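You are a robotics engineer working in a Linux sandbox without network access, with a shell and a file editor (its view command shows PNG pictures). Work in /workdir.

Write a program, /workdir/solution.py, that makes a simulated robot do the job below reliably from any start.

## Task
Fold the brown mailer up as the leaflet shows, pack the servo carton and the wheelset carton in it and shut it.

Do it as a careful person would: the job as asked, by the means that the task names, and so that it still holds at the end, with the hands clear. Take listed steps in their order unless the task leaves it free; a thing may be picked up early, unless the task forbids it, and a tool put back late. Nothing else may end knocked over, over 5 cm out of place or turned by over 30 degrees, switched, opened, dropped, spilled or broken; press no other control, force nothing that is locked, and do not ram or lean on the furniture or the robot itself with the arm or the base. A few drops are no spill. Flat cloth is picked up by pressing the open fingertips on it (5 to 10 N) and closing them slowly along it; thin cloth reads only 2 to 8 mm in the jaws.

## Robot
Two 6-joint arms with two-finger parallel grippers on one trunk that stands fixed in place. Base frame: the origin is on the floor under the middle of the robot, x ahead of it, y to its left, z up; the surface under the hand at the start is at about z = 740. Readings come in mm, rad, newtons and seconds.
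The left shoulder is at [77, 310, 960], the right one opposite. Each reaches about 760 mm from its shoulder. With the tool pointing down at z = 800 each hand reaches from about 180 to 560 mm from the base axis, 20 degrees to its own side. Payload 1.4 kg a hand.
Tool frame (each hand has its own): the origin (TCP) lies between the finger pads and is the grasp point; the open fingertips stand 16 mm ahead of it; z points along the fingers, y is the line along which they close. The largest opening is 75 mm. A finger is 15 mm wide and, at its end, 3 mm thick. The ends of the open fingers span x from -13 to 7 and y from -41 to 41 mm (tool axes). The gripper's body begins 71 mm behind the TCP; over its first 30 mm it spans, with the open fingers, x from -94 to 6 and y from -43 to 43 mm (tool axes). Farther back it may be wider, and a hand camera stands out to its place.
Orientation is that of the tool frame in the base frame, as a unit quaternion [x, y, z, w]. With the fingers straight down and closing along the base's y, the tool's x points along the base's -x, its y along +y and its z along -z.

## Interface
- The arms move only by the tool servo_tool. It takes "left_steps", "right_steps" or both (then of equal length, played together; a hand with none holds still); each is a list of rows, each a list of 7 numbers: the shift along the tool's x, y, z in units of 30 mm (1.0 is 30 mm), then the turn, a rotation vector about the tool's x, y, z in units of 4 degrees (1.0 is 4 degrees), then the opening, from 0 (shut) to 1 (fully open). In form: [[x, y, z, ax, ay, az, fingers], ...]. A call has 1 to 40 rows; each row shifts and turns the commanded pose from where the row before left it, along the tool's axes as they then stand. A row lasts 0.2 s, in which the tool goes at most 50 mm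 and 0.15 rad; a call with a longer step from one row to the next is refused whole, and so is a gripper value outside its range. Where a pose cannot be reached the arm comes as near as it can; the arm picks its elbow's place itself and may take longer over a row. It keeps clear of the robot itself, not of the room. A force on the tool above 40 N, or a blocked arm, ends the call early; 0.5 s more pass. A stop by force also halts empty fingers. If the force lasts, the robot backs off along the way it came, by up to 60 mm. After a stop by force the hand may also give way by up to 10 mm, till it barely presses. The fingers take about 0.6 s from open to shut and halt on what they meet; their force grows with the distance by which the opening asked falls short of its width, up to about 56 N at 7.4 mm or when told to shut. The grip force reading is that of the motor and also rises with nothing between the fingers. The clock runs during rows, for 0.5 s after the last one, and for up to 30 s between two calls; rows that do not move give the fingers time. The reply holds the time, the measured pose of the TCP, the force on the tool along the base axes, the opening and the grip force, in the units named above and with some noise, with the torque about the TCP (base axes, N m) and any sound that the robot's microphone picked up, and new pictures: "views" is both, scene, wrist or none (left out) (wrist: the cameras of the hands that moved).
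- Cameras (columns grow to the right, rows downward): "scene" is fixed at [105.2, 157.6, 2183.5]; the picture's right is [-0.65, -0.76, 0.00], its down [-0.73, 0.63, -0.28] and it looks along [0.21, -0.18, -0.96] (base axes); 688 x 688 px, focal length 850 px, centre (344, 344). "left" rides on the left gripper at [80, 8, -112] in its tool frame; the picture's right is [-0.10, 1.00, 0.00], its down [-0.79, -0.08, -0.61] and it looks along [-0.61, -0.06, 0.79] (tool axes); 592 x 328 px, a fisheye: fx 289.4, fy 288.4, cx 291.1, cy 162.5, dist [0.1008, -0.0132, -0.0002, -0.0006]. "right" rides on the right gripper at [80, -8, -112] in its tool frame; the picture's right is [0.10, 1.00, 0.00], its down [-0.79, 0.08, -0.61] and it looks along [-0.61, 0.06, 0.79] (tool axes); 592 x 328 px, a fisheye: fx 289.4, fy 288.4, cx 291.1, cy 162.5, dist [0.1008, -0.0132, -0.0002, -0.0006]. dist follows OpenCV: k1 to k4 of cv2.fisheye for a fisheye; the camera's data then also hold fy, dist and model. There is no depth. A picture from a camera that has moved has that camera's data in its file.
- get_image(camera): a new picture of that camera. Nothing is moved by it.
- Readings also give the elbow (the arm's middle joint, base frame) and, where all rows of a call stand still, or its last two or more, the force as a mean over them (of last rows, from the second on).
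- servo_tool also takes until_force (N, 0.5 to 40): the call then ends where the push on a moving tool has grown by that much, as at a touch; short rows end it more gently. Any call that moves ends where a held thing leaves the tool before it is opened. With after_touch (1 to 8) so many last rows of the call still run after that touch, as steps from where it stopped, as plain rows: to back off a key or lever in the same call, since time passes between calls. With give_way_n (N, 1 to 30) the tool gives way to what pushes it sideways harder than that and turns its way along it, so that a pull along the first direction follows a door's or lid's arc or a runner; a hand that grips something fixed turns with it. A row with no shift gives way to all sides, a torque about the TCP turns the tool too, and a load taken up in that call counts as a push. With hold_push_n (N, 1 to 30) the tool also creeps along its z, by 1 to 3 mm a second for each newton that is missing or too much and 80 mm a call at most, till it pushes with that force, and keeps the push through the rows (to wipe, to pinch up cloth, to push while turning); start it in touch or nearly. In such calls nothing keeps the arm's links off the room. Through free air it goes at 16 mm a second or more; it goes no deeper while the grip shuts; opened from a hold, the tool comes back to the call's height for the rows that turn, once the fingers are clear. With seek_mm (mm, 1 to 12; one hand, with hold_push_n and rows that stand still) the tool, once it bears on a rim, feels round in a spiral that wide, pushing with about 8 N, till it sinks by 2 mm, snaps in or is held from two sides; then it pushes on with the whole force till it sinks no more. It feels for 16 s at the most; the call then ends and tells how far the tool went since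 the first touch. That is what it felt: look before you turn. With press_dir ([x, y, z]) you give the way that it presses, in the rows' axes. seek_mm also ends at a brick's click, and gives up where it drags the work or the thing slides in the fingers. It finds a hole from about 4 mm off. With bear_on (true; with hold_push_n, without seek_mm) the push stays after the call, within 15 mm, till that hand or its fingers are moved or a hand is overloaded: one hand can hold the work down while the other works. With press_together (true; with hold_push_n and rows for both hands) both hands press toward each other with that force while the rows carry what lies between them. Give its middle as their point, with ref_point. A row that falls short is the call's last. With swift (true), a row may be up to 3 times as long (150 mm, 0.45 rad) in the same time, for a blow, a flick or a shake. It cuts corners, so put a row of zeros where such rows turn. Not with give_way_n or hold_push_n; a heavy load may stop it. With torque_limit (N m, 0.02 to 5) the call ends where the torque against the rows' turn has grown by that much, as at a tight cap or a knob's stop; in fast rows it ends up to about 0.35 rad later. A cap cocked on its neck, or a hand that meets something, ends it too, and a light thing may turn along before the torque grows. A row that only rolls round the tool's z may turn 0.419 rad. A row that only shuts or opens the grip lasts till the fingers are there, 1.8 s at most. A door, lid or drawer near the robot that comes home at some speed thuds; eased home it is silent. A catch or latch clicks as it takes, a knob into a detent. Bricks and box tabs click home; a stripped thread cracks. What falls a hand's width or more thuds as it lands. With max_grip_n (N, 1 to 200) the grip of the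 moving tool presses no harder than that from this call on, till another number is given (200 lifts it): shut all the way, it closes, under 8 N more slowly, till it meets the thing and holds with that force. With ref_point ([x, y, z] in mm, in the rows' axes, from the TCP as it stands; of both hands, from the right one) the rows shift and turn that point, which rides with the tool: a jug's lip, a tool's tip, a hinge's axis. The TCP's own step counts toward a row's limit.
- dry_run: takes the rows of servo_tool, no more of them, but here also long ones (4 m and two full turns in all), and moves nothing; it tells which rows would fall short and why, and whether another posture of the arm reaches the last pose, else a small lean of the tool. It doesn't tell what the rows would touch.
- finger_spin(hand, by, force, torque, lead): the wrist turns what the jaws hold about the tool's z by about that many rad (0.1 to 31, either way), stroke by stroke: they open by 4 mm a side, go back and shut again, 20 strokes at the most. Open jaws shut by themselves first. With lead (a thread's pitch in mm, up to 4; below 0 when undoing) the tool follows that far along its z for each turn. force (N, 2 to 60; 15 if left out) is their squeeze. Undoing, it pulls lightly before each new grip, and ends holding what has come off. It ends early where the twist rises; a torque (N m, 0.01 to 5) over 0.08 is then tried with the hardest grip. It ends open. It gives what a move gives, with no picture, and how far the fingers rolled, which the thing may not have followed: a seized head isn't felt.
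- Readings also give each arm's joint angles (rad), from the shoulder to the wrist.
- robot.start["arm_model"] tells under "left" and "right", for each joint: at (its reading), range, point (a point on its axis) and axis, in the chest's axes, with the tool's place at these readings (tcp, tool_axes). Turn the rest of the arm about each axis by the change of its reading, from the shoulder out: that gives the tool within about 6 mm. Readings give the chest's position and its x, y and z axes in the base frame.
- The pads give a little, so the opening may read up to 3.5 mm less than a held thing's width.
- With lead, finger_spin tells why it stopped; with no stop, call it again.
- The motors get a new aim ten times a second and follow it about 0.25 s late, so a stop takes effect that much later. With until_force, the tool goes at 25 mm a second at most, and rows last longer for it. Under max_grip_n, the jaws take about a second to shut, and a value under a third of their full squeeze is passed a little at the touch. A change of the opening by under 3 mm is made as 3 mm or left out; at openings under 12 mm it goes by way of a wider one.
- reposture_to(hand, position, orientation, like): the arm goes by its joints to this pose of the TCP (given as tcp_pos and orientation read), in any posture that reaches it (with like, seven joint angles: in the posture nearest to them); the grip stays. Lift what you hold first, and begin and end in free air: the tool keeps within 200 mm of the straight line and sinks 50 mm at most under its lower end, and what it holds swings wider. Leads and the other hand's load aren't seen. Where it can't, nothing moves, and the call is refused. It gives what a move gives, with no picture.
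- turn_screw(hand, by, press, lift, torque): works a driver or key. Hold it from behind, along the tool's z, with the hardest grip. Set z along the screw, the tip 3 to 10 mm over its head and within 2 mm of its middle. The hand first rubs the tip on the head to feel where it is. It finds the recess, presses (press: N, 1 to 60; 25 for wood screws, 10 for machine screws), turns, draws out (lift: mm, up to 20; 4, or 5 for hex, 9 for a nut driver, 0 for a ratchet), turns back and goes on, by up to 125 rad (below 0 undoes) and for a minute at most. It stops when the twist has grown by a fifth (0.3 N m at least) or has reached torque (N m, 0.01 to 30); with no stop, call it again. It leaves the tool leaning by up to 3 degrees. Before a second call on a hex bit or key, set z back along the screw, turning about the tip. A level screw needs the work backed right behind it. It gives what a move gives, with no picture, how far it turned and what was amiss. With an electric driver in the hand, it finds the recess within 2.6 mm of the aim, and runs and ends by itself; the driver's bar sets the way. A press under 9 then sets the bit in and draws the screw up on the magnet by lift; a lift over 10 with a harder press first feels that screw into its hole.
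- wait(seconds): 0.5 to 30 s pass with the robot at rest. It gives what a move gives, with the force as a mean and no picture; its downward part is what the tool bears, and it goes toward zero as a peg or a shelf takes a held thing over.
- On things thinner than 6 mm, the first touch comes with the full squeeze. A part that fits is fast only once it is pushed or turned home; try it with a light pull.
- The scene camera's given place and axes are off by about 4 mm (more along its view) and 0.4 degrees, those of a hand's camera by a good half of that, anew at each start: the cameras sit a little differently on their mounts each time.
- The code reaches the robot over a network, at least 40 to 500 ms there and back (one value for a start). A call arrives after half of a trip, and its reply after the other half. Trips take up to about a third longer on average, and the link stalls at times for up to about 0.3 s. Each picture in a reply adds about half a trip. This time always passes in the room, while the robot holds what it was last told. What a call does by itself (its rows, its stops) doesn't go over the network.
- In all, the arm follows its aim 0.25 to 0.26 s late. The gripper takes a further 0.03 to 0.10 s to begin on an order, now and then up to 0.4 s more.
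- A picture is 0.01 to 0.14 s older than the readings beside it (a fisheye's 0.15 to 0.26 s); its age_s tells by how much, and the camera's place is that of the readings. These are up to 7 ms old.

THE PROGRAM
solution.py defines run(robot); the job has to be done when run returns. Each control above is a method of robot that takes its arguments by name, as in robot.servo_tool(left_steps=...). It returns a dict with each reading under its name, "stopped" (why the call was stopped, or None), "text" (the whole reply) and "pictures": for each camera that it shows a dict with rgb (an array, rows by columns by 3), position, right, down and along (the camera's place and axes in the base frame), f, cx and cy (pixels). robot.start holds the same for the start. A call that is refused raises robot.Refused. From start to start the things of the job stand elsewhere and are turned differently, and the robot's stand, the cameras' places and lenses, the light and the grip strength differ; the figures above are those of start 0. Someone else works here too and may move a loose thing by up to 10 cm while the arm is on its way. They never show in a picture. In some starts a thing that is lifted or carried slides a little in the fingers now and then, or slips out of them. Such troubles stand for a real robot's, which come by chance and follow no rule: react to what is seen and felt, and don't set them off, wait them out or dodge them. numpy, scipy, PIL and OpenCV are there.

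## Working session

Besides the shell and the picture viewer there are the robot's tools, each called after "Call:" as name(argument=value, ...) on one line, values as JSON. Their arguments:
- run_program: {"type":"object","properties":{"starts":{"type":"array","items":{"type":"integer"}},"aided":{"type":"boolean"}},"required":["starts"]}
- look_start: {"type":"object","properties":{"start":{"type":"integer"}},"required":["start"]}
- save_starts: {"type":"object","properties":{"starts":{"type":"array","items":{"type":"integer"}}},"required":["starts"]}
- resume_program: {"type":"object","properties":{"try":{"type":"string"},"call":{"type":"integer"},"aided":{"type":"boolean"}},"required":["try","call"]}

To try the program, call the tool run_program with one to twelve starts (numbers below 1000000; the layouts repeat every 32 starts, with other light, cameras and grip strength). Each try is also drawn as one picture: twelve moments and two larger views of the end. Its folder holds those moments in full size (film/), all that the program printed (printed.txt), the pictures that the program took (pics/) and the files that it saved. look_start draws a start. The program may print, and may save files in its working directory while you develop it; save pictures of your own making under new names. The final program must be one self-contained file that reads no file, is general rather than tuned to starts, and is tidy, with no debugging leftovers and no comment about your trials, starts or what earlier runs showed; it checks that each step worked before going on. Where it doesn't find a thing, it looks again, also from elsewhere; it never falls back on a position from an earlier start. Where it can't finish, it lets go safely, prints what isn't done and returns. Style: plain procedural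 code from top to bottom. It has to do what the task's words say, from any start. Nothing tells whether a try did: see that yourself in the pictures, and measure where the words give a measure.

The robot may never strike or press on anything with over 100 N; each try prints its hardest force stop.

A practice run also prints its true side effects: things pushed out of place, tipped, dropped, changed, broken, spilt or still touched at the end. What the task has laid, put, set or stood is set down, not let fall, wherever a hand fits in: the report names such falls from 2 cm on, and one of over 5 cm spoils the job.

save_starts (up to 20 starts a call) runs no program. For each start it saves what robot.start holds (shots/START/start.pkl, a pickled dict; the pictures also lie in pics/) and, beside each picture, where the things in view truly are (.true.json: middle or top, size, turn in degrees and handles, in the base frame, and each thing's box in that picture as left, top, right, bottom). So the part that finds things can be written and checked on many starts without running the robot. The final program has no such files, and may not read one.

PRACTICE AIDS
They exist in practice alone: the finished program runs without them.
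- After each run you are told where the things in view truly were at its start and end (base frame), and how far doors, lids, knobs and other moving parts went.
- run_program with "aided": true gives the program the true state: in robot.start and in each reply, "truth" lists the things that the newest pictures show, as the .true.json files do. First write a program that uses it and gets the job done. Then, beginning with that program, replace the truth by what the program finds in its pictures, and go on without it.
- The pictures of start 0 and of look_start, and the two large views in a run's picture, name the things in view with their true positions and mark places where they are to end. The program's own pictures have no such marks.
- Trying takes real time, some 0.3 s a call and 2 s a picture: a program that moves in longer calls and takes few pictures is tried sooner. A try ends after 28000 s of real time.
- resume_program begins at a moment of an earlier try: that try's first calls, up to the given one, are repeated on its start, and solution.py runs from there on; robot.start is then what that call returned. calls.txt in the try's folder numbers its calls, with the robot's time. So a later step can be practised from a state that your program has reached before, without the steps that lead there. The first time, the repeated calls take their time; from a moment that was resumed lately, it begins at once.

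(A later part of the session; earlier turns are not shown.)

View /workdir/v/a.png

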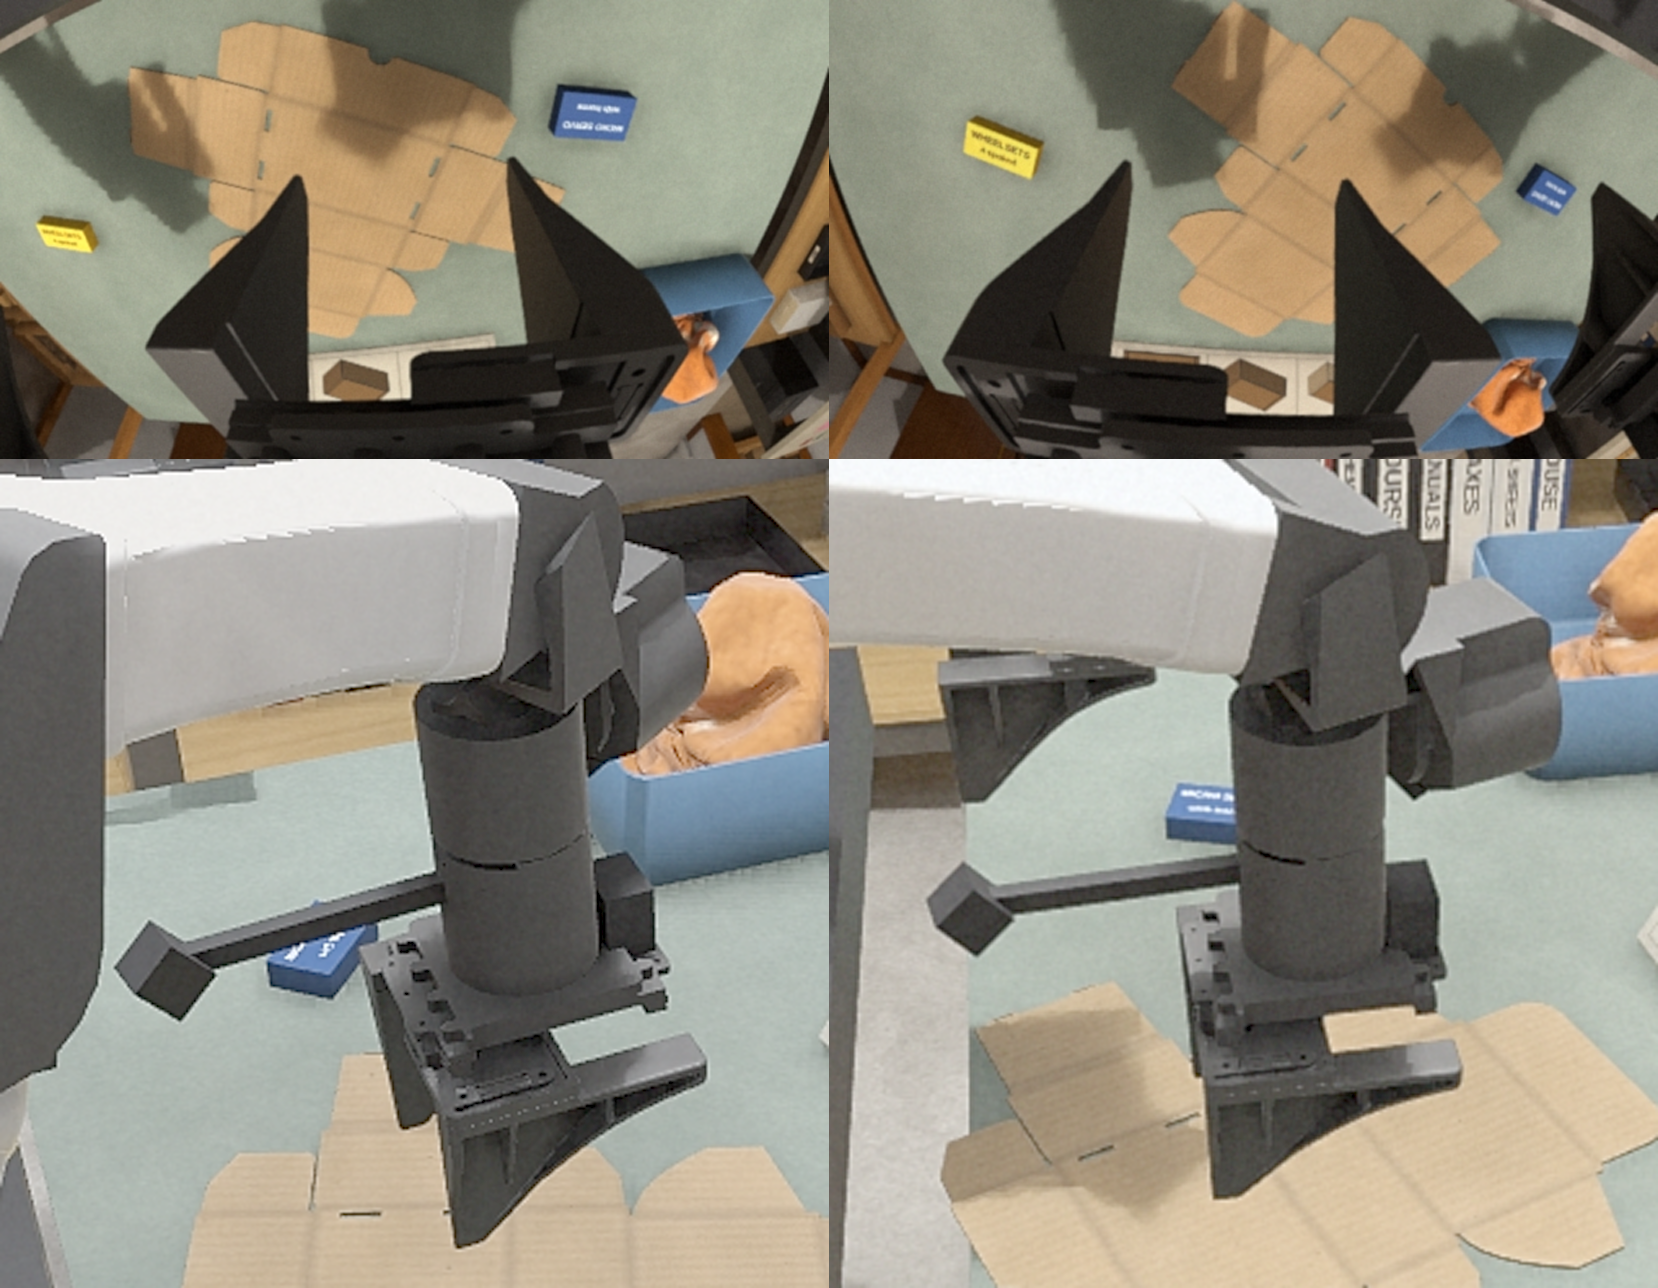

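```bash
cd /workdir; cat > solution.py <<'E'
import numpy as np, pickle, os, sys, time
from scipy.spatial.transform import Rotation as Rot
np.set_printoptions(precision=2,suppress=True,linewidth=200)
DOWN=np.diag([-1.,1,-1])
def rv(v): return Rot.from_rotvec(v).as_matrix()
def rz(a): return rv([0,0,np.radians(a)])
def ry(a): return rv([0,np.radians(a),0])
def rx(a): return rv([np.radians(a),0,0])
def run(robot):
    print(os.getcwd(), os.path.exists('/workdir/kin.py'), os.listdir('.'))
    print([a for a in dir(robot) if not a.startswith('_')])
    log=[robot.start]
    cmd={h:(np.array(robot.start[h+'_tcp_pos']),Rot.from_quat(robot.start[h+'_orientation']).as_matrix()) for h in ('left','right')}
    def go(h,p,R,g=1,views='none',n=None,hold=2):
        p0,R0=cmd[h]; p=np.array(p,float)
        w=Rot.from_matrix(R0.T@R).as_rotvec()
        n=n or int(max(np.linalg.norm(p-p0)/30,np.linalg.norm(w)/0.1,1))+1
        rows=[]
        for i in range(n):
            Ri=R0@rv(w*i/n)
            rows.append(list(Ri.T@(p-p0)/n/30)+list(np.degrees(w)/n/4)+[g])
        rows+=[[0]*6+[g]]*hold
        t=time.time()
        r=robot.servo_tool(**{h+'_steps':[[float(x) for x in q] for q in rows]},views=views)
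        cmd[h]=(p,R); r['cmd']=dict(cmd); r['hand']=h; log.append(r)
        Rm=Rot.from_quat(r[h+'_orientation']).as_matrix()
        print(h,len(rows),'t',r['t'],'err',np.array(r[h+'_tcp_pos'])-p,np.degrees(Rot.from_matrix(Rm@R.T).as_rotvec()),r[h+'_contact_force'],r['stopped'],round(time.time()-t,2))
        return r
    r=go('left',[330,200,950],rz(-20)@DOWN,views='wrist')
    print(r['text']); print(r.keys()); print(r.get('truth'))
    for k in range(3): go('left',*cmd['left'],n=1)
    for k in range(4): go('left',cmd['left'][0]+[5,0,0],cmd['left'][1],n=1)
    for k in range(4): go('left',cmd['left'][0]+[0,0,-5],cmd['left'][1],n=1)
    for p,R in (([380,50,900],rz(-30)@DOWN),([380,0,830],rz(-60)@DOWN),([380,0,830],rz(0)@DOWN),([400,-30,830],rz(-40)@ry(-25)@DOWN),([350,50,830],rz(0)@rx(-30)@DOWN)):
        go('left',p,R,views='wrist')
    go('left',[350,150,950],DOWN)
    go('left',[400,120,950],DOWN,g=1)
    R=rx(90)@DOWN@rz(180)
    R=rx(55)@rz(90)@DOWN
    go('right',[400,-250,950],DOWN)
    go('right',[380,-80,900],rz(90)@ry(-50)@DOWN,views='both')
    go('left',[400,120,950],DOWN,g=0,hold=4)
    go('right',[380,-80,900],rz(90)@ry(-50)@DOWN,views='wrist')
    go('left',[400,120,950],rz(-90)@DOWN,g=0,hold=4)
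    go('right',[380,-80,900],rz(90)@ry(-50)@DOWN,views='wrist')
    go('left',[400,120,950],rz(-90)@DOWN,g=1,hold=4)
    go('right',[380,-80,900],rz(90)@ry(-50)@DOWN,views='wrist')
    pickle.dump(log,open('log.pkl','wb'))
E
```

```text
(no output)
```

Call:
run_program(starts=[0], aided=true)

```text
start 0: the program ran to its end; ended at 61 s after 27 calls; force stops 0; side effects: none; picture: runs/003_start0/film.png
truly, at the start (base frame, mm): brown mailer middle [372.0, -31.0, 741.0], turned -121.0 degrees; servo carton middle [417.0, 243.0, 750.0], turned 26.0 degrees; brown mailer inside top [376.0, -33.0, 743.0], turned -121.0 degrees; wheelset carton middle [402.0, -308.0, 749.0], turned 2.0 degrees; brown mailer right inner wall middle [273.0, -196.0, 741.0], turned to 0.0 degrees (shut 90.0, open 0.0); brown mailer right lid wing middle [467.0, -206.0, 741.0], turned to 0.0 degrees (shut 90.0, open 0.0); brown mailer left front ear middle [355.0, 106.0, 741.0], turned to -0.0 degrees (shut 90.0, open 0.0); brown mailer right wall top middle [291.0, -166.0, 741.0], turned to 0.0 degrees (shut 90.0, open 0.0); brown mailer right back ear middle [389.0, -168.0, 741.0], turned to 0.0 degrees (shut 90.0, open 0.0); brown mailer left inner wall middle [471.0, 133.0, 741.0], turned to 0.0 degrees (shut 90.0, open 0.0)
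truly, at the end (base frame, mm): brown mailer middle [372.0, -31.0, 741.0], turned -121.0 degrees; servo carton middle [417.0, 243.0, 750.0], turned 26.0 degrees; brown mailer inside top [376.0, -33.0, 743.0], turned -121.0 degrees; wheelset carton middle [402.0, -308.0, 749.0], turned 2.0 degrees; brown mailer back wall middle [446.0, -76.0, 741.0], turned to -0.0 degrees (shut 90.0, open 0.0); brown mailer right back ear middle [389.0, -168.0, 741.0], turned to 0.0 degrees (shut 90.0, open 0.0); brown mailer right outer wall middle [310.0, -135.0, 741.0], turned to -0.0 degrees (shut 90.0, open 0.0); brown mailer right wall top middle [291.0, -166.0, 741.0], turned to 0.0 degrees (shut 90.0, open 0.0); brown mailer left front ear middle [355.0, 106.0, 741.0], turned to -0.0 degrees (shut 90.0, open 0.0); brown mailer left wall top middle [453.0, 103.0, 741.0], turned to 0.0 degrees (shut 90.0, open 0.0); brown mailer left outer wall middle [434.0, 73.0, 741.0], turned to -0.0 degrees (shut 90.0, open 0.0); brown mailer front wall middle [298.0, 13.0, 741.0], turned to 0.0 degrees (shut 90.0, open 0.0); brown mailer left inner wall middle [471.0, 133.0, 741.0], turned to 0.0 degrees (shut 90.0, open 0.0); brown mailer right front ear middle [243.0, -81.0, 741.0], turned to -0.0 degrees (shut 90.0, open 0.0); brown mailer lid middle [519.0, -120.0, 741.0], turned to -0.0 degrees (shut 90.0, open 0.0); brown mailer right lid wing middle [467.0, -206.0, 741.0], turned to 0.0 degrees (shut 90.0, open 0.0)
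truly, parts that move: brown mailer right inner wall turns from 90 (shut) to 0 (open) degrees: 0 at the start, 0 to 0 on the way, 0 at the end; brown mailer right lid wing turns from 90 (shut) to 0 (open) degrees: 0 at the start, 0 to 0 on the way, 0 at the end; brown mailer left front ear turns from 90 (shut) to 0 (open) degrees: -0 at the start, -0 to -0 on the way, -0 at the end; brown mailer right wall top turns from 90 (shut) to 0 (open) degrees: 0 at the start, 0 to 0 on the way, 0 at the end; brown mailer right back ear turns from 90 (shut) to 0 (open) degrees: 0 at the start, 0 to 0 on the way, 0 at the end; brown mailer left inner wall turns from 90 (shut) to 0 (open) degrees: 0 at the start, 0 to 0 on the way, 0 at the end; brown mailer left wall top turns from 90 (shut) to 0 (open) degrees: 0 at the start, 0 to 0 on the way, 0 at the end; brown mailer left outer wall turns from 90 (shut) to 0 (open) degrees: -0 at the start, -0 to -0 on the way, -0 at the end
1.0], 'handles': [[261.0, -217.0, 741.0]], 'moves': 'turns', 'axis': [-0.86, 0.52, 0.0], 'pivot': [290.0, -168.0, 741.0], 'now': 0.0, 'shut_open': [90.0, 0.0]}, {'name': 'brown mailer right wall top', 'centre': [291.0, -166.0, 741.0], 'moves': 'turns', 'axis': [-0.86, 0.52, 0.0], 'pivot': [293.0, -163.0, 741.0], 'now': 0.0, 'shut_open': [90.0, 0.0]}]
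left 3 t 4.4 err [-7.1  2.7  0.9] [-0.22  0.74 -0.51] [-5.2, 3.0, -1.7] None 0.8
left 3 t 5.8 err [-7.   2.6  0.9] [-0.22  0.74 -0.51] [-4.2, 2.5, -1.8] None 0.72
left 3 t 7.2 err [-6.8  2.5  1. ] [-0.22  0.74 -0.51] [-4.6, 2.4, -1.5] None 0.86
left 3 t 8.7 err [-6.5  1.4  0.7] [-0.37  0.53 -0.39] [-5.7, 2.1, -2.3] None 0.76
left 3 t 10.1 err [-5.4  0.1  0.3] [-0.39  0.42 -0.28] [-5.8, 1.8, -0.6] None 0.75
left 3 t 11.5 err [-4.2 -0.8  0.5] [-0.47 -0.03 -0.15] [-5.0, 1.1, -2.6] None 0.72
left 3 t 12.9 err [-2.7 -2.1  1.3] [-0.62 -0.24  0.08] [-6.3, 1.1, -2.0] None 1.0
left 3 t 14.3 err [-2.1 -2.6  5.7] [-0.62 -0.24  0.08] [-2.2, 0.2, 1.0] None 0.81
left 3 t 15.8 err [ 0.6 -3.4  8.4] [-0.86 -0.9   0.08] [-0.1, -0.6, 1.8] None 0.9
left 3 t 17.2 err [-0.3 -3.1  7.8] [-0.82 -0.67  0.08] [-0.5, -0.7, 1.7] None 0.81
left 3 t 18.6 err [ 0.7 -3.4  8.4] [-0.74 -0.92  0.08] [-0.8, -0.6, 2.0] None 0.95
left 8 t 21.0 err [-0.6 -0.2  3.2] [-1.   -0.21 -0.49] [-6.5, 4.7, -1.7] None 2.16
left 8 t 23.6 err [-3.7  3.4  6.5] [-0.13  0.47  1.02] [-6.3, 6.4, 0.7] None 2.21
left 13 t 27.1 err [-2.9 -1.1 -7.6] [ 0.46  1.26 -1.15] [5.9, -4.5, -0.7] None 2.86
left 11 t 30.3 err [  0.6   3.5 -10.5] [1.2  1.18 1.02] [5.2, -4.8, -0.8] None 2.93
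left 11 t 33.5 err [-0.6  2.1 -8.9] [ 1.76  0.55 -0.62] [4.9, -3.1, -2.1] None 2.56
left 8 t 36.0 err [-3.7 -3.2 -9.3] [0.11 1.49 0.23] [-1.5, -1.2, -3.7] None 1.55
left 4 t 37.6 err [-1.2  0.6  2. ] [-0.69 -0.46 -0.11] [-7.7, 4.5, -3.0] None 1.1
right 13 t 41.0 err [-2.4 -0.9  2.2] [ 0.34 -0.57  0.57] [-6.5, -1.2, -2.8] None 2.02
right 20 t 45.8 err [ 3.8 -2.8  7.2] [-0.49 -0.83 -1.28] [-0.2, -0.1, 3.0] None 4.29
left 6 t 48.5 err [-1.2  0.2  2.4] [-0.57 -0.46 -0.11] [-5.1, 3.0, -2.2] None 1.38
right 4 t 50.1 err [ 3.4 -2.7  6.7] [-0.49 -0.75 -1.07] [-0.8, -0.6, 3.0] None 1.47
left 20 t 55.0 err [ 0.5 -0.3 -7.4] [0.41 1.54 0.97] [6.5, -3.2, 0.9] None 2.5
right 4 t 56.6 err [ 2.7 -2.5  6.1] [-0.42 -0.68 -1.03] [0.1, 0.3, 2.7] None 1.54
left 6 t 59.6 err [ 0.   0.4 -7.9] [0.57 1.7  0.97] [-3.0, 1.6, -1.5] None 1.46
right 4 t 61.2 err [ 2.3 -2.6  5.6] [-0.57 -0.53 -0.96] [0.0, -0.5, 2.5] None 1.57
```

```bash
cd /workdir; ls runs/003_start0 runs/003_start0/pics; head -c 3500 runs/003_start0/printed.txt; cat runs/003_start0/calls.txt | head -5; python3 -c "
import cv2,numpy as np,glob
f=sorted(glob.glob('runs/003_start0/pics/*_right.png'))[-4:]
a=[cv2.resize(cv2.imread(x),None,fx=1.6,fy=1.6,interpolation=cv2.INTER_CUBIC) for x in f]
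a=[np.uint8(255*(x/255.)**0.6) for x in a]
cv2.imwrite('v/a.png',np.vstack([np.hstack(a[:2]),np.hstack(a[2:])]))
"
```

```text
runs/003_start0:
calls.txt
film
film.png
log.pkl
pics
printed.txt
solution.py

runs/003_start0/pics:
000_left.json
000_left.png
000_right.json
000_right.png
000_scene.json
000_scene.png
001_left.json
001_left.png
016_left.json
016_left.png
017_left.json
017_left.png
019_left.json
019_left.png
020_left.json
020_left.png
022_left.json
022_left.png
027_right.json
027_right.png
027_scene.json
027_scene.png
029_right.json
029_right.png
032_right.json
032_right.png
034_right.json
034_right.png
/workdir/runs/003_start0 True ['.link', 'solution.py', 'printed.txt', 'pics']
['Refused', 'start']
left 11 t 2.9 err [-7.2  2.8  0.8] [-0.2   0.85 -0.51] [-5.5, 3.1, -1.3] None 2.45
t: 2.9
left_tcp_pos: [322.8, 202.8, 950.8]
left_orientation: [0.178, 0.984, -0.003, -0.007]
left_contact_force: [-5.5, 3.1, -1.3]
left_mean force: [-4.81, 2.07, -1.79]
left_torque: [-0.03, 0.06, -0.06]
left_width: 75.1
left_grip_force: 0.0
left_joint angles: [0.349, 0.215, 0.0, 1.705, 1.234, 1.562, -0.009]
left_elbow: [132.0, 274.0, 1217.9]
right_tcp_pos: [307.1, -545.0, 954.5]
right_orientation: [0.006, 1.0, -0.005, 0.004]
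right_contact_force: [0.1, -0.8, -0.8]
right_mean force: [0.1, 0.05, -0.19]
right_torque: [0.01, 0.0, -0.01]
right_width: 75.1
right_grip_force: 0.2
right_joint angles: [-0.7, 0.41, 0.0, 1.428, 1.29, 1.574, -0.688]
right_elbow: [156.0, -381.0, 1201.9]
left joints allow a turn about the tool's z of: [2.094, -2.094]
chest position: [-0.0, -0.1, 959.8]
chest axes: [[1.0, 0.0, 0.0], [0.0, 1.0, 0.0], [0.0, 0.0, 1.0]]
dict_keys(['stopped', 'text', 't', 'left_tcp_pos', 'left_orientation', 'left_contact_force', 'left_mean force', 'left_torque', 'left_width', 'left_grip_force', 'left_joint angles', 'left_elbow', 'right_tcp_pos', 'right_orientation', 'right_contact_force', 'right_mean force', 'right_torque', 'right_width', 'right_grip_force', 'right_joint angles', 'right_elbow', "left joints allow a turn about the tool's z of", 'chest position', 'chest axes', 'truth', 'pictures', 'cmd', 'hand'])
[{'name': 'brown mailer', 'centre': [372.0, -31.0, 741.0], 'size': [176.0, 108.0, 3.0], 'yaw': -121.0, 'tilt': 0, 'foot_top_z': [740.0, 743.0]}, {'name': 'servo carton', 'centre': [417.0, 243.0, 750.0], 'size': [72.0, 44.0, 20.0], 'yaw': 26.0, 'tilt': 0, 'foot_top_z': [740.0, 760.0]}, {'name': 'brown mailer inside', 'top': [376.0, -33.0, 743.0], 'size': [132.0, 81.0], 'yaw': -121.0}, {'name': 'wheelset carton', 'centre': [402.0, -308.0, 749.0], 'size': [80.0, 38.0, 19.0], 'yaw': 2.0, 'tilt': 0, 'foot_top_z': [740.0, 759.0]}, {'name': 'brown mailer left front ear', 'centre': [355.0, 106.0, 741.0], 'handles': [[368.0, 119.0, 741.0]], 'moves': 'turns', 'axis': [0.86, -0.52, 0.0], 'pivot': [341.0, 87.0, 741.0], 'now': -0.0, 'shut_open': [90.0, 0.0]}, {'name': 'brown mailer left inner wall', 'centre': [471.0, 133.0, 741.0], 'handles': [[484.0, 154.0, 741.0]], 'moves': 'turns', 'axis': [0.86, -0.52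, 0.0], 'pivot': [455.0, 106.0, 741.0], 'now': 0.0, 'shut_open': [90.0, 0.0]}, {'name': 'brown mailer left wall top', 'centre': [453.0, 103.0, 741.0], 'moves': 'turns', 'axis': [0.86, -0.52, 0.0], 'pivot': [451.0, 100.0, 741.0], 'now': 0.0, 'shut_open': [90.0, 0.0]}, {'name': 'brown mailer left outer wall', 'centre': [434.0, 73.0, 741.0], 'moves': 'turns', 'axis': [0.86, -0.52, 0.0], 'pivot': [418.0, 44.0, 741.0], 'now': -0.0, 'shut_open': [90.0, 0.0]}, {'name': 'brown mailer front wall', 'centre': [298.0, 13.0, 741.0], 'moves': 'turns', 'axis': [0.52, 0.86, 0.0], 'pivot': [326.0, -3.0, 741.0], 'now': 0.0, 'shut_open': [90.0, 0.0]}, {'name': 'brown mailer left back ear', 'centre': [501.0, 18.0, 741.0], 'handles': [[507.0, 36.0, 741.0]], 'moves': 'turns', 'axis': [0.86, -0.52, 0.0], 'pivot': [491.0, -3.0, 741.0], 'now': 0.0, 'shut_open': [90.0, 0.0]}, {'name': 'brown mailer right front ear', 'centre': [243.0, -81.0, 741.0], 'handles': [[237.0, -98.0, 741.0]], 'moves': 'turns', 'axis': [-0.86, 0.52, 0.0], 'pivot': [254.0, -59.0, 741.0], 'now': -0.0, 'shut_open': [90.0, 0.1 2.9 s servo_tool
2 4.4 s servo_tool
3 5.8 s servo_tool
4 7.2 s servo_tool
5 8.7 s servo_tool
```

View /workdir/v/a.png

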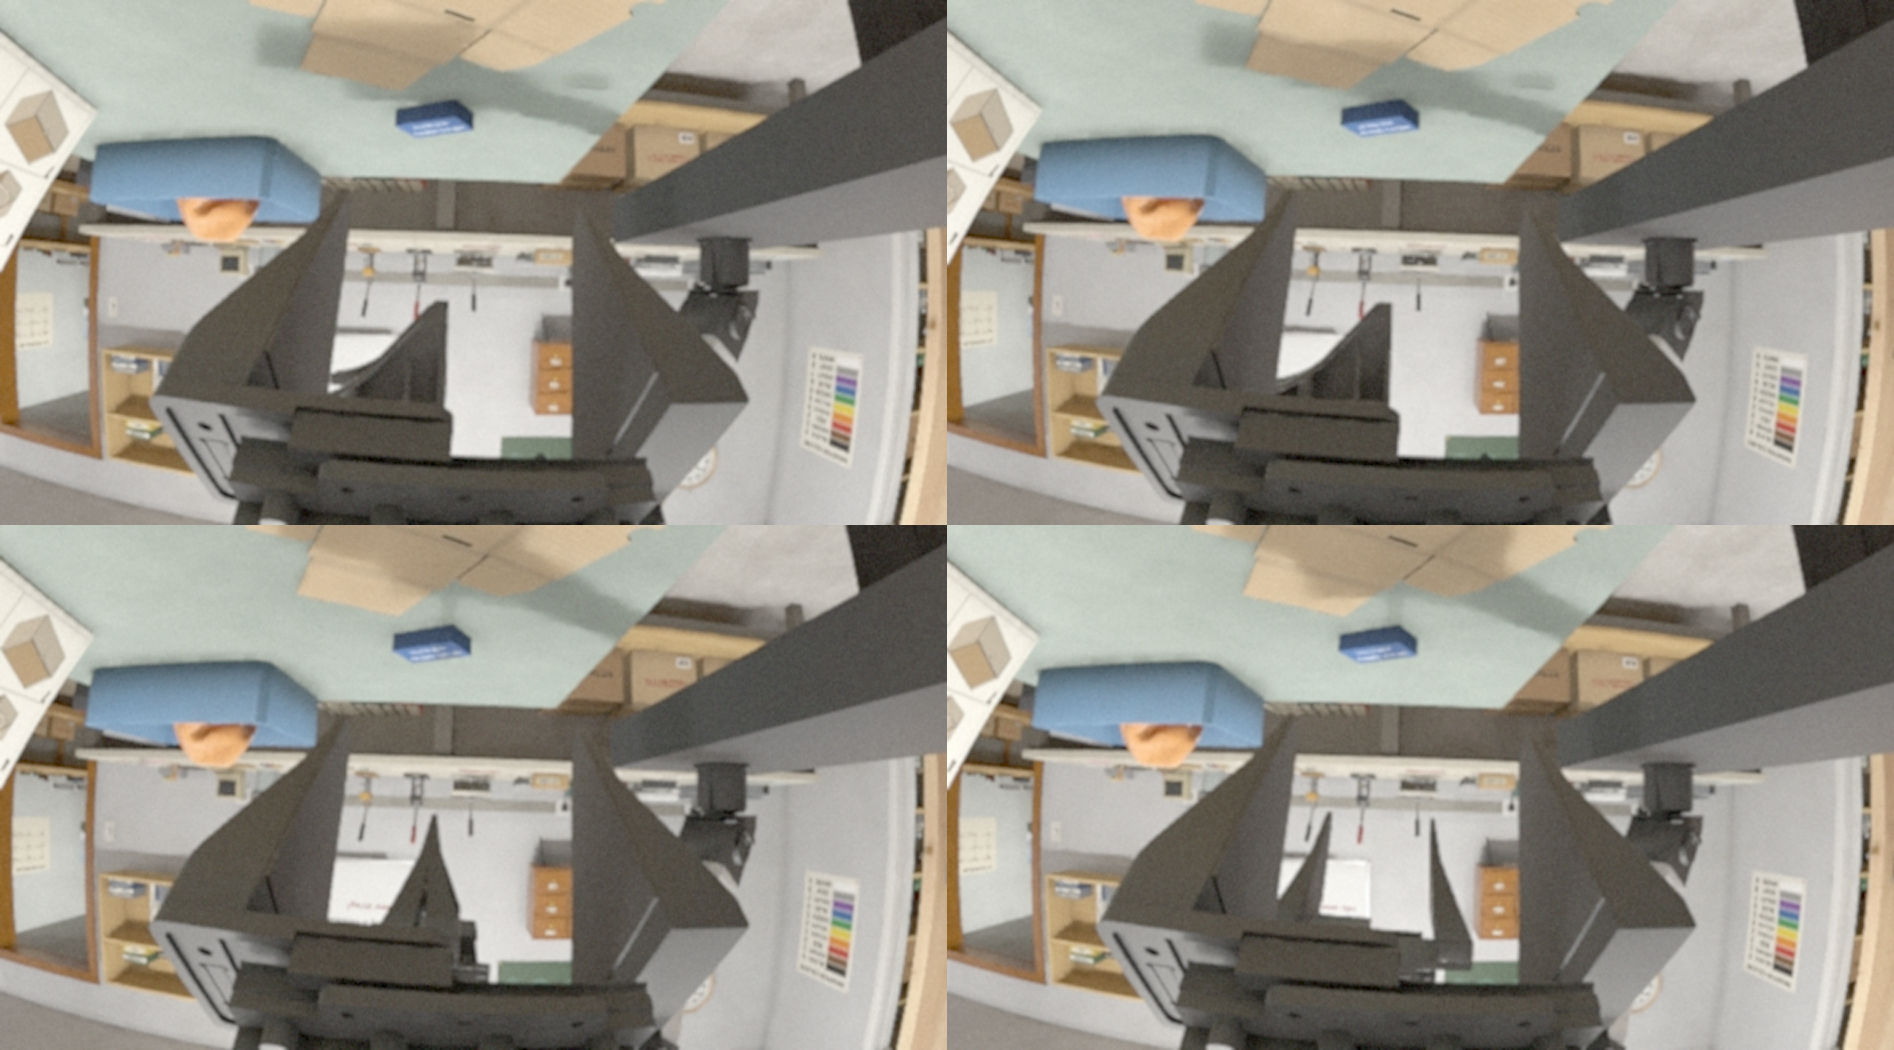

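```bash
cd /workdir; cat > vis0.py <<'E'
import numpy as np, cv2, json, pickle
from scipy.spatial.transform import Rotation as Rot
from scipy.ndimage import map_coordinates
np.set_printoptions(precision=2,suppress=True,linewidth=200)
def rv(v): return Rot.from_rotvec(v).as_matrix()
def rz(a): return rv([0,0,np.radians(a)])
def cam_of(pic):
    return np.array(pic['position'],float), Rot.from_matrix(np.array([pic['right'],pic['down'],pic['along']]).T).as_matrix()
def project(pic,P,cam=None):
    c,R=cam or cam_of(pic)
    X=(P-c)@R
    if 'dist' not in pic:
        return np.stack([pic['cx']+pic['f']*X[...,0]/X[...,2],pic['cy']+pic['f']*X[...,1]/X[...,2]],-1)
    r=np.hypot(X[...,0],X[...,1])+1e-9; t=np.minimum(np.arctan2(r,X[...,2]),1.6); k=pic['dist']
    d=t*(1+k[0]*t**2+k[1]*t**4+k[2]*t**6+k[3]*t**8)/r
    return np.stack([pic['cx']+pic['f']*d*X[...,0],pic['cy']+pic['fy']*d*X[...,1]],-1)
arc=lambda cx,cy,r,a0,a1,n:[(cx+r*np.cos(a),cy+r*np.sin(a)) for a in np.radians(np.linspace(a0,a1,n))]
HALF=arc(0,-119,11,90,0,5)+[(85,-119),(85,-117),(110,-116),(135.5,-101),(135.5,-60),(132,-56),(153.5,-55.3),(153.5,-51.5),(160,-51.5),(224.5,-48.5),(224.5,48.5),(160,51.5),(153.5,51.5),(153.5,55.3),(132,56),(135.5,60),(135.5,101),(110,116),(85,118),(78,121),(90,125),(105,134),(120,149),(134,167),(134,198.5),(77.5,218),(77.5,224),(73,224)]+arc(53,263,20,0,90,5)
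OUT=np.array(HALF+[(-x,y) for x,y in HALF[::-1]][:-1])
def samples(poly,step=4,gap=2.5):
    P=[];N=[]
    for a,b in zip(poly,np.roll(poly,-1,0)):
        L=np.linalg.norm(b-a)
        if L<7: continue
        t=(b-a)/L
        for s in np.linspace(gap,L-gap,max(int(L/step),1)): P.append(a+t*s);N.append([t[1],-t[0]])
    return np.array(P),np.array(N)
SP,SN=samples(OUT)
SP=np.c_[SP,np.full(len(SP),2.5)];SN=np.c_[SN,np.zeros(len(SN))]
def chroma(rgb):
    f=rgb.astype('f4')+3
    return np.log(f[...,0]/f[...,1]), np.log(f[...,2]/f[...,1]), np.log(f.mean(-1))
def edges(pic,ch,uv,n,w):
    s=np.arange(-w-4,w+4.01,.5)
    q=uv[:,None]+n[:,None]*s[None,:,None]
    A=[map_coordinates(c,[q[...,1],q[...,0]],order=1,cval=np.nan) for c in ch]
    a=A[0]
    k=np.r_[np.ones(6),0,-np.ones(6)]/6
    g=np.stack([np.convolve(r,k[::-1],'same') for r in np.nan_to_num(a)]); g[:,:8]=0;g[:,-8:]=0
    j=np.clip(g.argmax(1),8,len(s)-9); i=np.arange(len(j))
    seg=a[i[:,None],j[:,None]+np.arange(-7,8)]; lum=A[2][i[:,None],j[:,None]+np.arange(-7,8)]
    hi=seg[:,:3].mean(1); lo=seg[:,-3:].mean(1)
    frac=np.clip((seg[:,2:-2]-lo[:,None])/(hi-lo+1e-6)[:,None],-.2,1.2)
    off=s[j]+(frac.sum(1)-5.5)*.5
    ok=np.isfinite(a).all(1)&(hi-lo>.15)&(np.abs(lum[:,:3].mean(1)-lum[:,-3:].mean(1))<.6)
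    return off,ok,hi,lo
def pnp(pic,Tm,cam,ws=(25,15,8,4,3,3),dof=6):
    Rm,pm=Tm; P=SP@Rm.T+pm; Q=(SP+SN)@Rm.T+pm; Tg=(SP+np.cross([0,0,1],SN))@Rm.T+pm
    ch=[cv2.GaussianBlur(c,(0,0),.7) for c in chroma(pic['rgb'])]
    c,R=cam
    for w in ws:
        uv=project(pic,P,(c,R)); t=project(pic,Tg,(c,R))-uv; n=np.c_[t[:,1],-t[:,0]]; n/=np.linalg.norm(n,axis=1)[:,None]
        n*=np.sign(((project(pic,Q,(c,R))-uv)*n).sum(1))[:,None]
        off,ok,hi,lo=edges(pic,ch,uv,n,w)
        def mv(x): 
            r=rv(x[3:]); return pm+r@(c-pm)+x[:3],r@R
        J=np.stack([((project(pic,P,mv(np.eye(6)[k]*e))-uv)*n).sum(1)/e for k,e in enumerate([.1]*3+[1e-3]*3)],1)
        off=np.where(ok,off,0); x=np.zeros(6)
        for sc in (w,w/2,w/3,w/4,max(w/6,.6),max(w/6,.6)):
            wt=ok/(1+((off-J@x)/sc)**2)**2
            H=J.T@(J*wt[:,None])+np.diag([1e-3]*3+[50]*3)
            if dof==3: H+=np.diag([0,0,1e6,1e12,1e12,0])
            x=np.linalg.solve(H,J.T@(wt*off))
        c,R=mv(x); res=off-J@x
    good=ok&(np.abs(res)<1.5)
    scale=np.abs(((project(pic,Q,(c,R))-project(pic,P,(c,R)))*n).sum(1))
    return (c,R),good,res,scale,H
def true_pose(things,z=740):
    T={x['name']:x for x in things}; m=T['brown mailer']
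    return rz(m['yaw']),np.array([*m['centre'][:2],z])
def draw(pic,Tm,cam,good=None,k=2):
    im=cv2.resize(pic['rgb'][...,::-1],None,fx=k,fy=k,interpolation=cv2.INTER_CUBIC)
    uv=project(pic,SP@Tm[0].T+Tm[1],cam)
    for i,(u,v) in enumerate(uv): cv2.circle(im,(int((u+.5)*k),int((v+.5)*k)),1,(0,255,0) if good is None or good[i] else (0,0,255),-1)
    return im
if __name__=='__main__':
    R=[]
    for i in range(32):
        d=pickle.load(open(f'shots/{i}/start.pkl','rb'))
        Tm=true_pose(json.load(open(f'shots/{i}/pics/000_scene.true.json'))['things'])
        pic=d['pictures']['scene']; c0=cam_of(pic)
        cam,good,res,scale,H=pnp(pic,Tm,c0,ws=(12,8,4,3,3),dof=3)
        R.append(np.where(good,res/scale,np.nan))
        s=f'{i} {good.sum()} {np.std(res[good]):.2f} {Tm[1]-(c0[0]+c0[1]@cam[1].T@(Tm[1]-cam[0]))} {np.degrees(Rot.from_matrix(cam[1]@c0[1].T).as_rotvec())[2]:.1f}'
        for h in ('left','right'):
            pic=d['pictures'][h]; c0=cam_of(pic)
            cam,good,res,scale,H=pnp(pic,Tm,c0,ws=(30,25,15,8,4,3,3))
            p=np.array(d[h+'_tcp_pos']); dR=cam[1]@c0[1].T
            if good.sum()>150: s+=f' | {h} {good.sum()} {np.std(res[good]):.2f} {cam[0]+dR@(p-c0[0])-p} {np.degrees(Rot.from_matrix(dR).as_rotvec())}'
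        print(s)
    m=np.nanmean(R,0)
    for p,x in list(zip(SP,m))[:len(SP)//2:3]: print(p[:2].round(0),round(x,1),end='; ')
E
python3 vis0.py
```

```text
0 351 0.33 [-8.49 -0.15 -0.  ] 0.1 | left 245 0.37 [ 4.15 -4.21 -4.93] [-1.05  0.2  -0.61] | right 229 0.43 [1.21 7.22 3.29] [ 1.34 -0.23 -3.07]
1 225 0.53 [ 2.1  -0.02 -0.  ] 0.7 | left 298 0.43 [ 4.43 -2.09 -0.58] [ 0.33 -1.4  -1.79] | right 306 0.43 [ 6.82 -1.49 -3.52] [0.44 2.44 4.68]
2 244 0.52 [ 0.19 -1.21  0.  ] 0.2 | left 240 0.35 [ 2.12  0.26 -3.84] [-0.32 -1.27  0.53] | right 230 0.30 [-3.85  4.01  0.37] [ 0.87 -1.95 -0.57]
3 302 0.34 [-11.52   0.49  -0.  ] 0.2 | left 309 0.43 [3.86 5.81 0.44] [3.47 0.89 2.26] | right 305 0.37 [ 1.3   1.87 -0.86] [-0.33 -0.25  0.03]
4 366 0.36 [-5.7  -6.91 -0.  ] 0.6 | left 323 0.40 [-0.27  0.97  0.67] [ 0.86  0.53 -0.97] | right 231 0.37 [3.51 0.77 7.21] [-0.95  0.15  2.23]
5 146 0.43 [6.76 1.52 0.  ] 0.1 | left 224 0.36 [-1.49  5.43 -0.52] [ 1.32  1.15 -0.9 ] | right 239 0.44 [-0.9   5.46  1.09] [ 0.14 -1.15  2.73]
6 351 0.42 [  5.82 -11.8   -0.  ] 0.2 | left 318 0.39 [0.82 8.29 2.4 ] [3.53 0.56 0.02] | right 224 0.36 [ 0.81 -4.82  3.07] [-0.61 -3.55 -1.  ]
7 276 0.52 [-14.7   14.88  -0.  ] 0.3 | left 237 0.39 [ 5.55 14.72  0.76] [ 3.71  2.36 -2.72] | right 265 0.41 [-0.88  1.44  6.68] [ 0.56 -1.83  1.42]
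8 321 0.42 [ 3.56 -0.6  -0.  ] 0.2 | left 166 0.39 [-7.27  7.18  1.03] [ 2.97 -0.66  0.36] | right 249 0.40 [ 0.46  4.85 -4.01] [-0.58 -2.03 -0.57]
9 234 0.58 [8.29 4.17 0.  ] 0.2 | left 227 0.45 [ 6.2   5.28 -4.97] [1.46 0.8  0.75] | right 230 0.39 [ 2.57 -1.83 -1.92] [-1.04 -2.54  4.72]
10 203 0.46 [-10.06   6.63  -0.  ] -0.2 | left 274 0.44 [ 0.21 -0.45 -0.98] [ 0.73 -0.02  4.97] | right 279 0.40 [-0.41  0.24  1.33] [ 1.88 -0.12  0.9 ]
11 301 0.44 [-5.24 -3.12 -0.  ] 0.5 | left 239 0.38 [-0.74  6.01  1.93] [2.71 2.42 2.27] | right 210 0.30 [ 1.64 -5.18 -1.32] [-2.41 -4.54  5.8 ]
12 296 0.55 [-0.19 -2.35  0.  ] 0.9 | left 310 0.40 [-0.71  8.65  0.62] [1.54 1.9  3.29] | right 279 0.38 [1.57 1.5  3.94] [-0.23 -2.51  2.86]
13 230 0.33 [ 1.67  8.25 -0.  ] -0.7 | left 255 0.39 [-1.75  1.44  2.23] [ 0.98 -1.79  1.21] | right 278 0.42 [ 1.87 -5.    1.17] [-2.91  4.45 -3.03]
14 299 0.29 [10.31 -1.33  0.  ] 0.1 | left 177 0.44 [-2.67  7.7   7.67] [ 1.37 -2.21  1.7 ] | right 326 0.39 [0.27 2.32 3.77] [ 0.12 -1.72  0.82]
15 364 0.28 [ 5.48 -7.34 -0.  ] 0.4 | left 283 0.41 [-0.98  2.59  0.19] [0.52 1.23 2.52] | right 256 0.31 [ 6.27  0.85 -0.68] [ 1.08 -1.26 -1.99]
16 336 0.33 [-3.11  0.04 -0.  ] -0.0 | left 274 0.31 [ 0.87  3.02 -0.52] [ 0.2  -2.36  1.91] | right 289 0.36 [-0.71  8.54 -0.7 ] [ 0.08 -2.82  0.39]
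17 328 0.33 [-8.46 -6.9  -0.  ] -0.3 | left 282 0.39 [ 6.09  1.82 -3.67] [0.24 1.28 4.38] | right 245 0.35 [ 0.87 16.61 -4.91] [1.   3.02 0.02]
18 268 0.45 [ 2.97 -1.97 -0.  ] -0.4 | right 286 0.32 [-4.06  3.29 -0.95] [ 1.4  -0.67 -0.66]
19 180 0.50 [ -6.96 -11.82  -0.  ] 0.6 | left 222 0.34 [0.13 3.42 0.71] [ 0.48  2.14 -1.74] | right 240 0.38 [ 1.03 -0.4  -2.64] [ 1.87  0.24 -1.44]
20 375 0.30 [ 3.95  5.75 -0.  ] 0.6 | left 189 0.39 [ 6.4  -6.76 -5.37] [-0.77  0.82 -0.44] | right 203 0.37 [ 3.39 -2.08  0.89] [-1.76 -0.72 -2.89]
21 254 0.42 [ 3.55  5.37 -0.  ] 0.1 | left 289 0.38 [ 2.53  3.75 -0.42] [-1.92  3.29 -1.51] | right 256 0.32 [ 3.66  0.36 -4.41] [0.83 0.3  1.99]
22 267 0.44 [ 5.07 -3.15  0.  ] 0.5 | left 228 0.43 [ 1.38  1.33 -3.57] [ 1.56  0.52 -2.32] | right 176 0.27 [ 3.47 -1.47 -2.62] [ 0.41 -1.05  0.34]
23 375 0.31 [ 1.78 -5.66  0.  ] 0.2 | left 197 0.33 [-3.97 -5.22  1.16] [-0.57  1.36 -0.99] | right 229 0.25 [-0.98  2.26  2.19] [0.23 0.68 0.01]
24 220 0.49 [-1.06 -5.5  -0.  ] 0.3 | left 302 0.34 [ 4.67  6.44 -0.1 ] [2.1  2.24 2.22] | right 264 0.45 [-3.43  4.01  3.45] [ 1.79 -1.88 -0.38]
25 381 0.55 [4.39 5.13 0.  ] 0.2 | left 168 0.30 [ 4.67 -0.34 -0.24] [-0.26 -1.64  2.74] | right 252 0.29 [ 6.04  3.29 -2.53] [ 1.96 -3.15 -2.73]
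26 308 0.48 [-2.02  0.9   0.  ] -0.6 | right 240 0.46 [-0.05 -0.55 -0.88] [ 0.16 -0.34 -0.34]
27 167 0.43 [ 2.43  0.4  -0.  ] 0.0 | left 262 0.47 [ 3.21  3.38 -0.55] [ 2.13 -0.8   1.69] | right 239 0.35 [ 7.53 -9.04 -3.86] [-2.11  2.82  0.47]
28 290 0.49 [8.5 3.5 0. ] -0.1 | left 261 0.47 [-2.02 -1.49  4.13] [-0.6  -1.47 -1.8 ] | right 253 0.45 [  5.82 -21.71  -0.16] [-4.77  5.04  0.2 ]
29 296 0.33 [ 2.98  1.66 -0.  ] 0.3 | left 256 0.39 [ 1.44  3.99 -0.53] [-0.02  3.17  0.39] | right 240 0.43 [ 2.77 -1.71 -2.75] [-0.59 -0.65  1.73]
30 377 0.33 [-0.29  5.99  0.  ] 0.8 | left 306 0.41 [6.28 7.77 0.43] [ 4.46  0.7  -1.86] | right 233 0.35 [1.75 2.64 4.11] [-0.35 -0.    0.83]
31 297 0.51 [12.43  7.45  0.  ] 0.1 | left 294 0.37 [-2.32  3.46  5.08] [ 0.9   3.23 -1.69] | right 278 0.46 [ 1.26 -3.29  0.84] [-1.34  0.85 -0.82]
[  14. -119.] 0.2; [  26. -119.] 0.5; [  38. -119.] 0.4; [  50. -119.] 0.5; [  62. -119.] 0.5; [  74. -119.] 0.4; [  87. -117.] 1.0; [ 100. -116.] 0.1; [ 112. -115.] -0.3; [ 123. -108.] 0.1; [ 133. -102.] -0.0; [136. -90.] -0.2; [136. -78.] 0.3; [136. -66.] 0.2; [139. -56.] 0.0; [151. -55.] 0.6; [170. -51.] 0.3; [182. -50.] 0.2; [194. -50.] 0.1; [206. -49.] 0.0; [218. -49.] 0.1; [224. -42.] -0.5; [224. -30.] 2.0; [224. -18.] 0.6; [224.  -6.] -0.7; [224.   6.] -0.6; [224.  18.] 0.3; [224.  30.] 1.7; [224.  42.] -0.5; [218.  49.] 0.4; [206.  49.] 0.6; [194.  50.] 0.4; [182.  50.] 0.6; [170.  51.] 0.6; [151.  55.] 0.7; [139.  56.] 0.4; [136.  66.] 0.2; [136.  78.] 0.2; [136.  90.] 0.3; [133. 102.] 0.3; [123. 108.] 0.5; [112. 115.] 0.3; [100. 117.] 0.0; [ 87. 118.] -0.8; [ 84. 123.] nan; [ 96. 128.] 1.2; [107. 136.] 1.2; [115. 144.] 1.4; [124. 154.] 0.9; [132. 165.] -0.0; [134. 178.] -0.3; [134. 192.] -0.3; [128. 201.] -0.1; [116. 205.] 0.1; [104. 209.] 0.1; [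 92. 213.] 0.3; [ 80. 217.] 0.9; [ 73. 235.] -0.1; [ 73. 248.] 0.0; [ 73. 260.] -0.2; [ 65. 279.] -0.3; [ 46. 283.] 0.6; [ 34. 283.] 0.7; [ 22. 283.] 0.6; [ 10. 283.] 0.7; /workdir/vis0.py:91: RuntimeWarning: Mean of empty slice
  m=np.nanmean(R,0)
```

```bash
cd /workdir; cat > k2.py <<'E'
import numpy as np
from scipy.spatial.transform import Rotation as Rot
np.set_printoptions(precision=2,suppress=True,linewidth=200)
DOWN=np.diag([-1.,1,-1])
def rv(v):
    t=np.sqrt(v[0]**2+v[1]**2+v[2]**2)+1e-12
    K=np.array([[0,-v[2],v[1]],[v[2],0,-v[0]],[-v[1],v[0],0]])/t
    return np.eye(3)+np.sin(t)*K+(1-np.cos(t))*K@K
def lg(R): return Rot.from_matrix(R).as_rotvec()
def rz(a): return rv([0,0,np.radians(a)])
def ry(a): return rv([0,np.radians(a),0])
def rx(a): return rv([np.radians(a),0,0])
JI=[0,1,3,4,5,6]
Q0=np.array([0,0,np.pi/2,0,np.pi/2,0])
LIM=np.array([[-2.58309,3.01942],[-1.53589,2.05949],[0.03491,3.05433],[-1.53589,1.53589],[0.03491,3.10669],[-2.05949,2.05949]])
SG={'left':1,'right':-1}
def chain(h):
    s=SG[h]
    P=np.array([[60,300*s,919.1],[80,300*s,960],[80,300*s,1224],[325,300*s,1284],[399,300*s,1323.5],[434.3,300*s,1284]])
    A=np.array([[0,0,-s],[0,1,0],[0,1,0],[0,1,0],[0,0,s],[-s,0,0]],float)
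    return P,A,np.array([565.3,300*s,1240]),ry(90)
CH={h:chain(h) for h in SG}
def fk(h,q,full=False):
    P0,A0,t,Rt=CH[h]
    R=np.eye(3);p=np.zeros(3);A=[];P=[];F=[]
    for i in range(6):
        A.append(R@A0[i]);P.append(R@P0[i]+p)
        r=rv(A0[i]*(q[i]-Q0[i])); p=p+R@(P0[i]-r@P0[i]); R=R@r; F.append((R,p))
    if full: return R@t+p,R@Rt,np.array(P),np.array(A),F
    return R@t+p,R@Rt
def jac(h,q):
    p,R,P,A,F=fk(h,q,True)
    return np.vstack([np.cross(A,p-P).T,A.T])
def ik(h,p,R,q=None,n=40):
    if q is None: q=np.array([-SG[h]*np.arctan2(p[1]-300*SG[h],p[0]-60),.5,1.5,.8,np.pi/2,0])
    q=np.array(q,float)
    W=np.array([1,1,1,200,200,200])
    for i in range(n):
        pp,RR,P,A,F=fk(h,q,True)
        e=np.r_[p-pp,lg(R@RR.T)]*W
        if np.linalg.norm(e)<.02: break
        J=np.vstack([np.cross(A,pp-P).T,A.T])*W[:,None]
        d=np.linalg.solve(J.T@J+25*np.eye(6),J.T@e)
        q=np.clip(q+d*min(1,.5/np.abs(d).max()),LIM[:,0],LIM[:,1])
    return q,np.linalg.norm(e)
E
cat > solution.py <<'E'
import sys; sys.path.insert(0,'/workdir')
from k2 import *
import pickle,time
def run(robot):
    log=[]
    rng=np.random.default_rng(int(robot.start['left_tcp_pos'][0]*10))
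    cmd={h:(np.array(robot.start[h+'_tcp_pos']),Rot.from_quat(robot.start[h+'_orientation']).as_matrix()) for h in SG}
    qc={h:np.array(robot.start[h+'_joint angles'])[JI] for h in SG}
    T={x['name']:x for x in robot.start['truth']}; m=T['brown mailer']; c=np.array(m['centre'])+rz(m['yaw'])@[0,50,0]
    def goq(h,q,views='none',hold=3):
        n=int(np.abs(q-qc[h]).max()/.06)+1
        while True:
            ps=[cmd[h]]+[fk(h,qc[h]+(q-qc[h])*(i+1)/n) for i in range(n)]
            rows=[list(a[1].T@(b[0]-a[0])/30)+list(np.degrees(lg(a[1].T@b[1]))/4)+[1] for a,b in zip(ps,ps[1:])]
            if max(np.linalg.norm(r[:3]) for r in rows)<1.6 and max(np.linalg.norm(r[3:6]) for r in rows)<2.1: break
            n+=2
        rows+=[[0]*6+[1]]*hold
        for k in range(0,len(rows),40):
            r=robot.servo_tool(**{h+'_steps':[[float(x) for x in q] for q in rows[k:k+40]]},views=views if k+40>=len(rows) else 'none')
        r['qprev']=qc[h];cmd[h]=ps[-1]; qc[h]=q; r['q']=q; r['hand']=h; log.append(r)
        print(h,len(rows),(np.array(r[h+'_joint angles'])[JI]-q)*1000,r['stopped'])
    for h in SG: goq(h,ik(h,np.array([250,450*SG[h],980.]),DOWN)[0])
    for h in SG:
        k=0
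        while k<22:
            R=rz(rng.uniform(-180,180)); R=R@ry(rng.uniform(0,55))@R.T@rz(rng.uniform(-150,150))@DOWN
            al=R@[-.61,0,.79]
            if al[2]>-.6: continue
            cam=c+[*rng.uniform(-50,50,2),0]-al*rng.uniform(190,300); p=cam-R@[80,0,-112]
            if p[2]<800 or p[2]>950 or p[0]>560 or p[0]<250 or cam[0]<180 or cam[0]>600 or (R@[0,0,-200]+p)[0]>560 or (R@[-90,0,-55]+p)[2]<810: continue
            q,e=ik(h,p,R)
            if e>.1 or (q<LIM[:,0]+.1).any() or (q>LIM[:,1]-.1).any() or q[2]<.4 or abs(q[4]-np.pi/2)>1: continue
            if min(fk(h,qc[h]+(q-qc[h])*t)[0][2] for t in np.linspace(0,1,10))<795: continue
            goq(h,q,'wrist'); k+=1
        goq(h,ik(h,np.array([250,450*SG[h],980.]),DOWN)[0])
    pickle.dump((robot.start,log),open('log.pkl','wb'))
E
```

```text
(no output)
```

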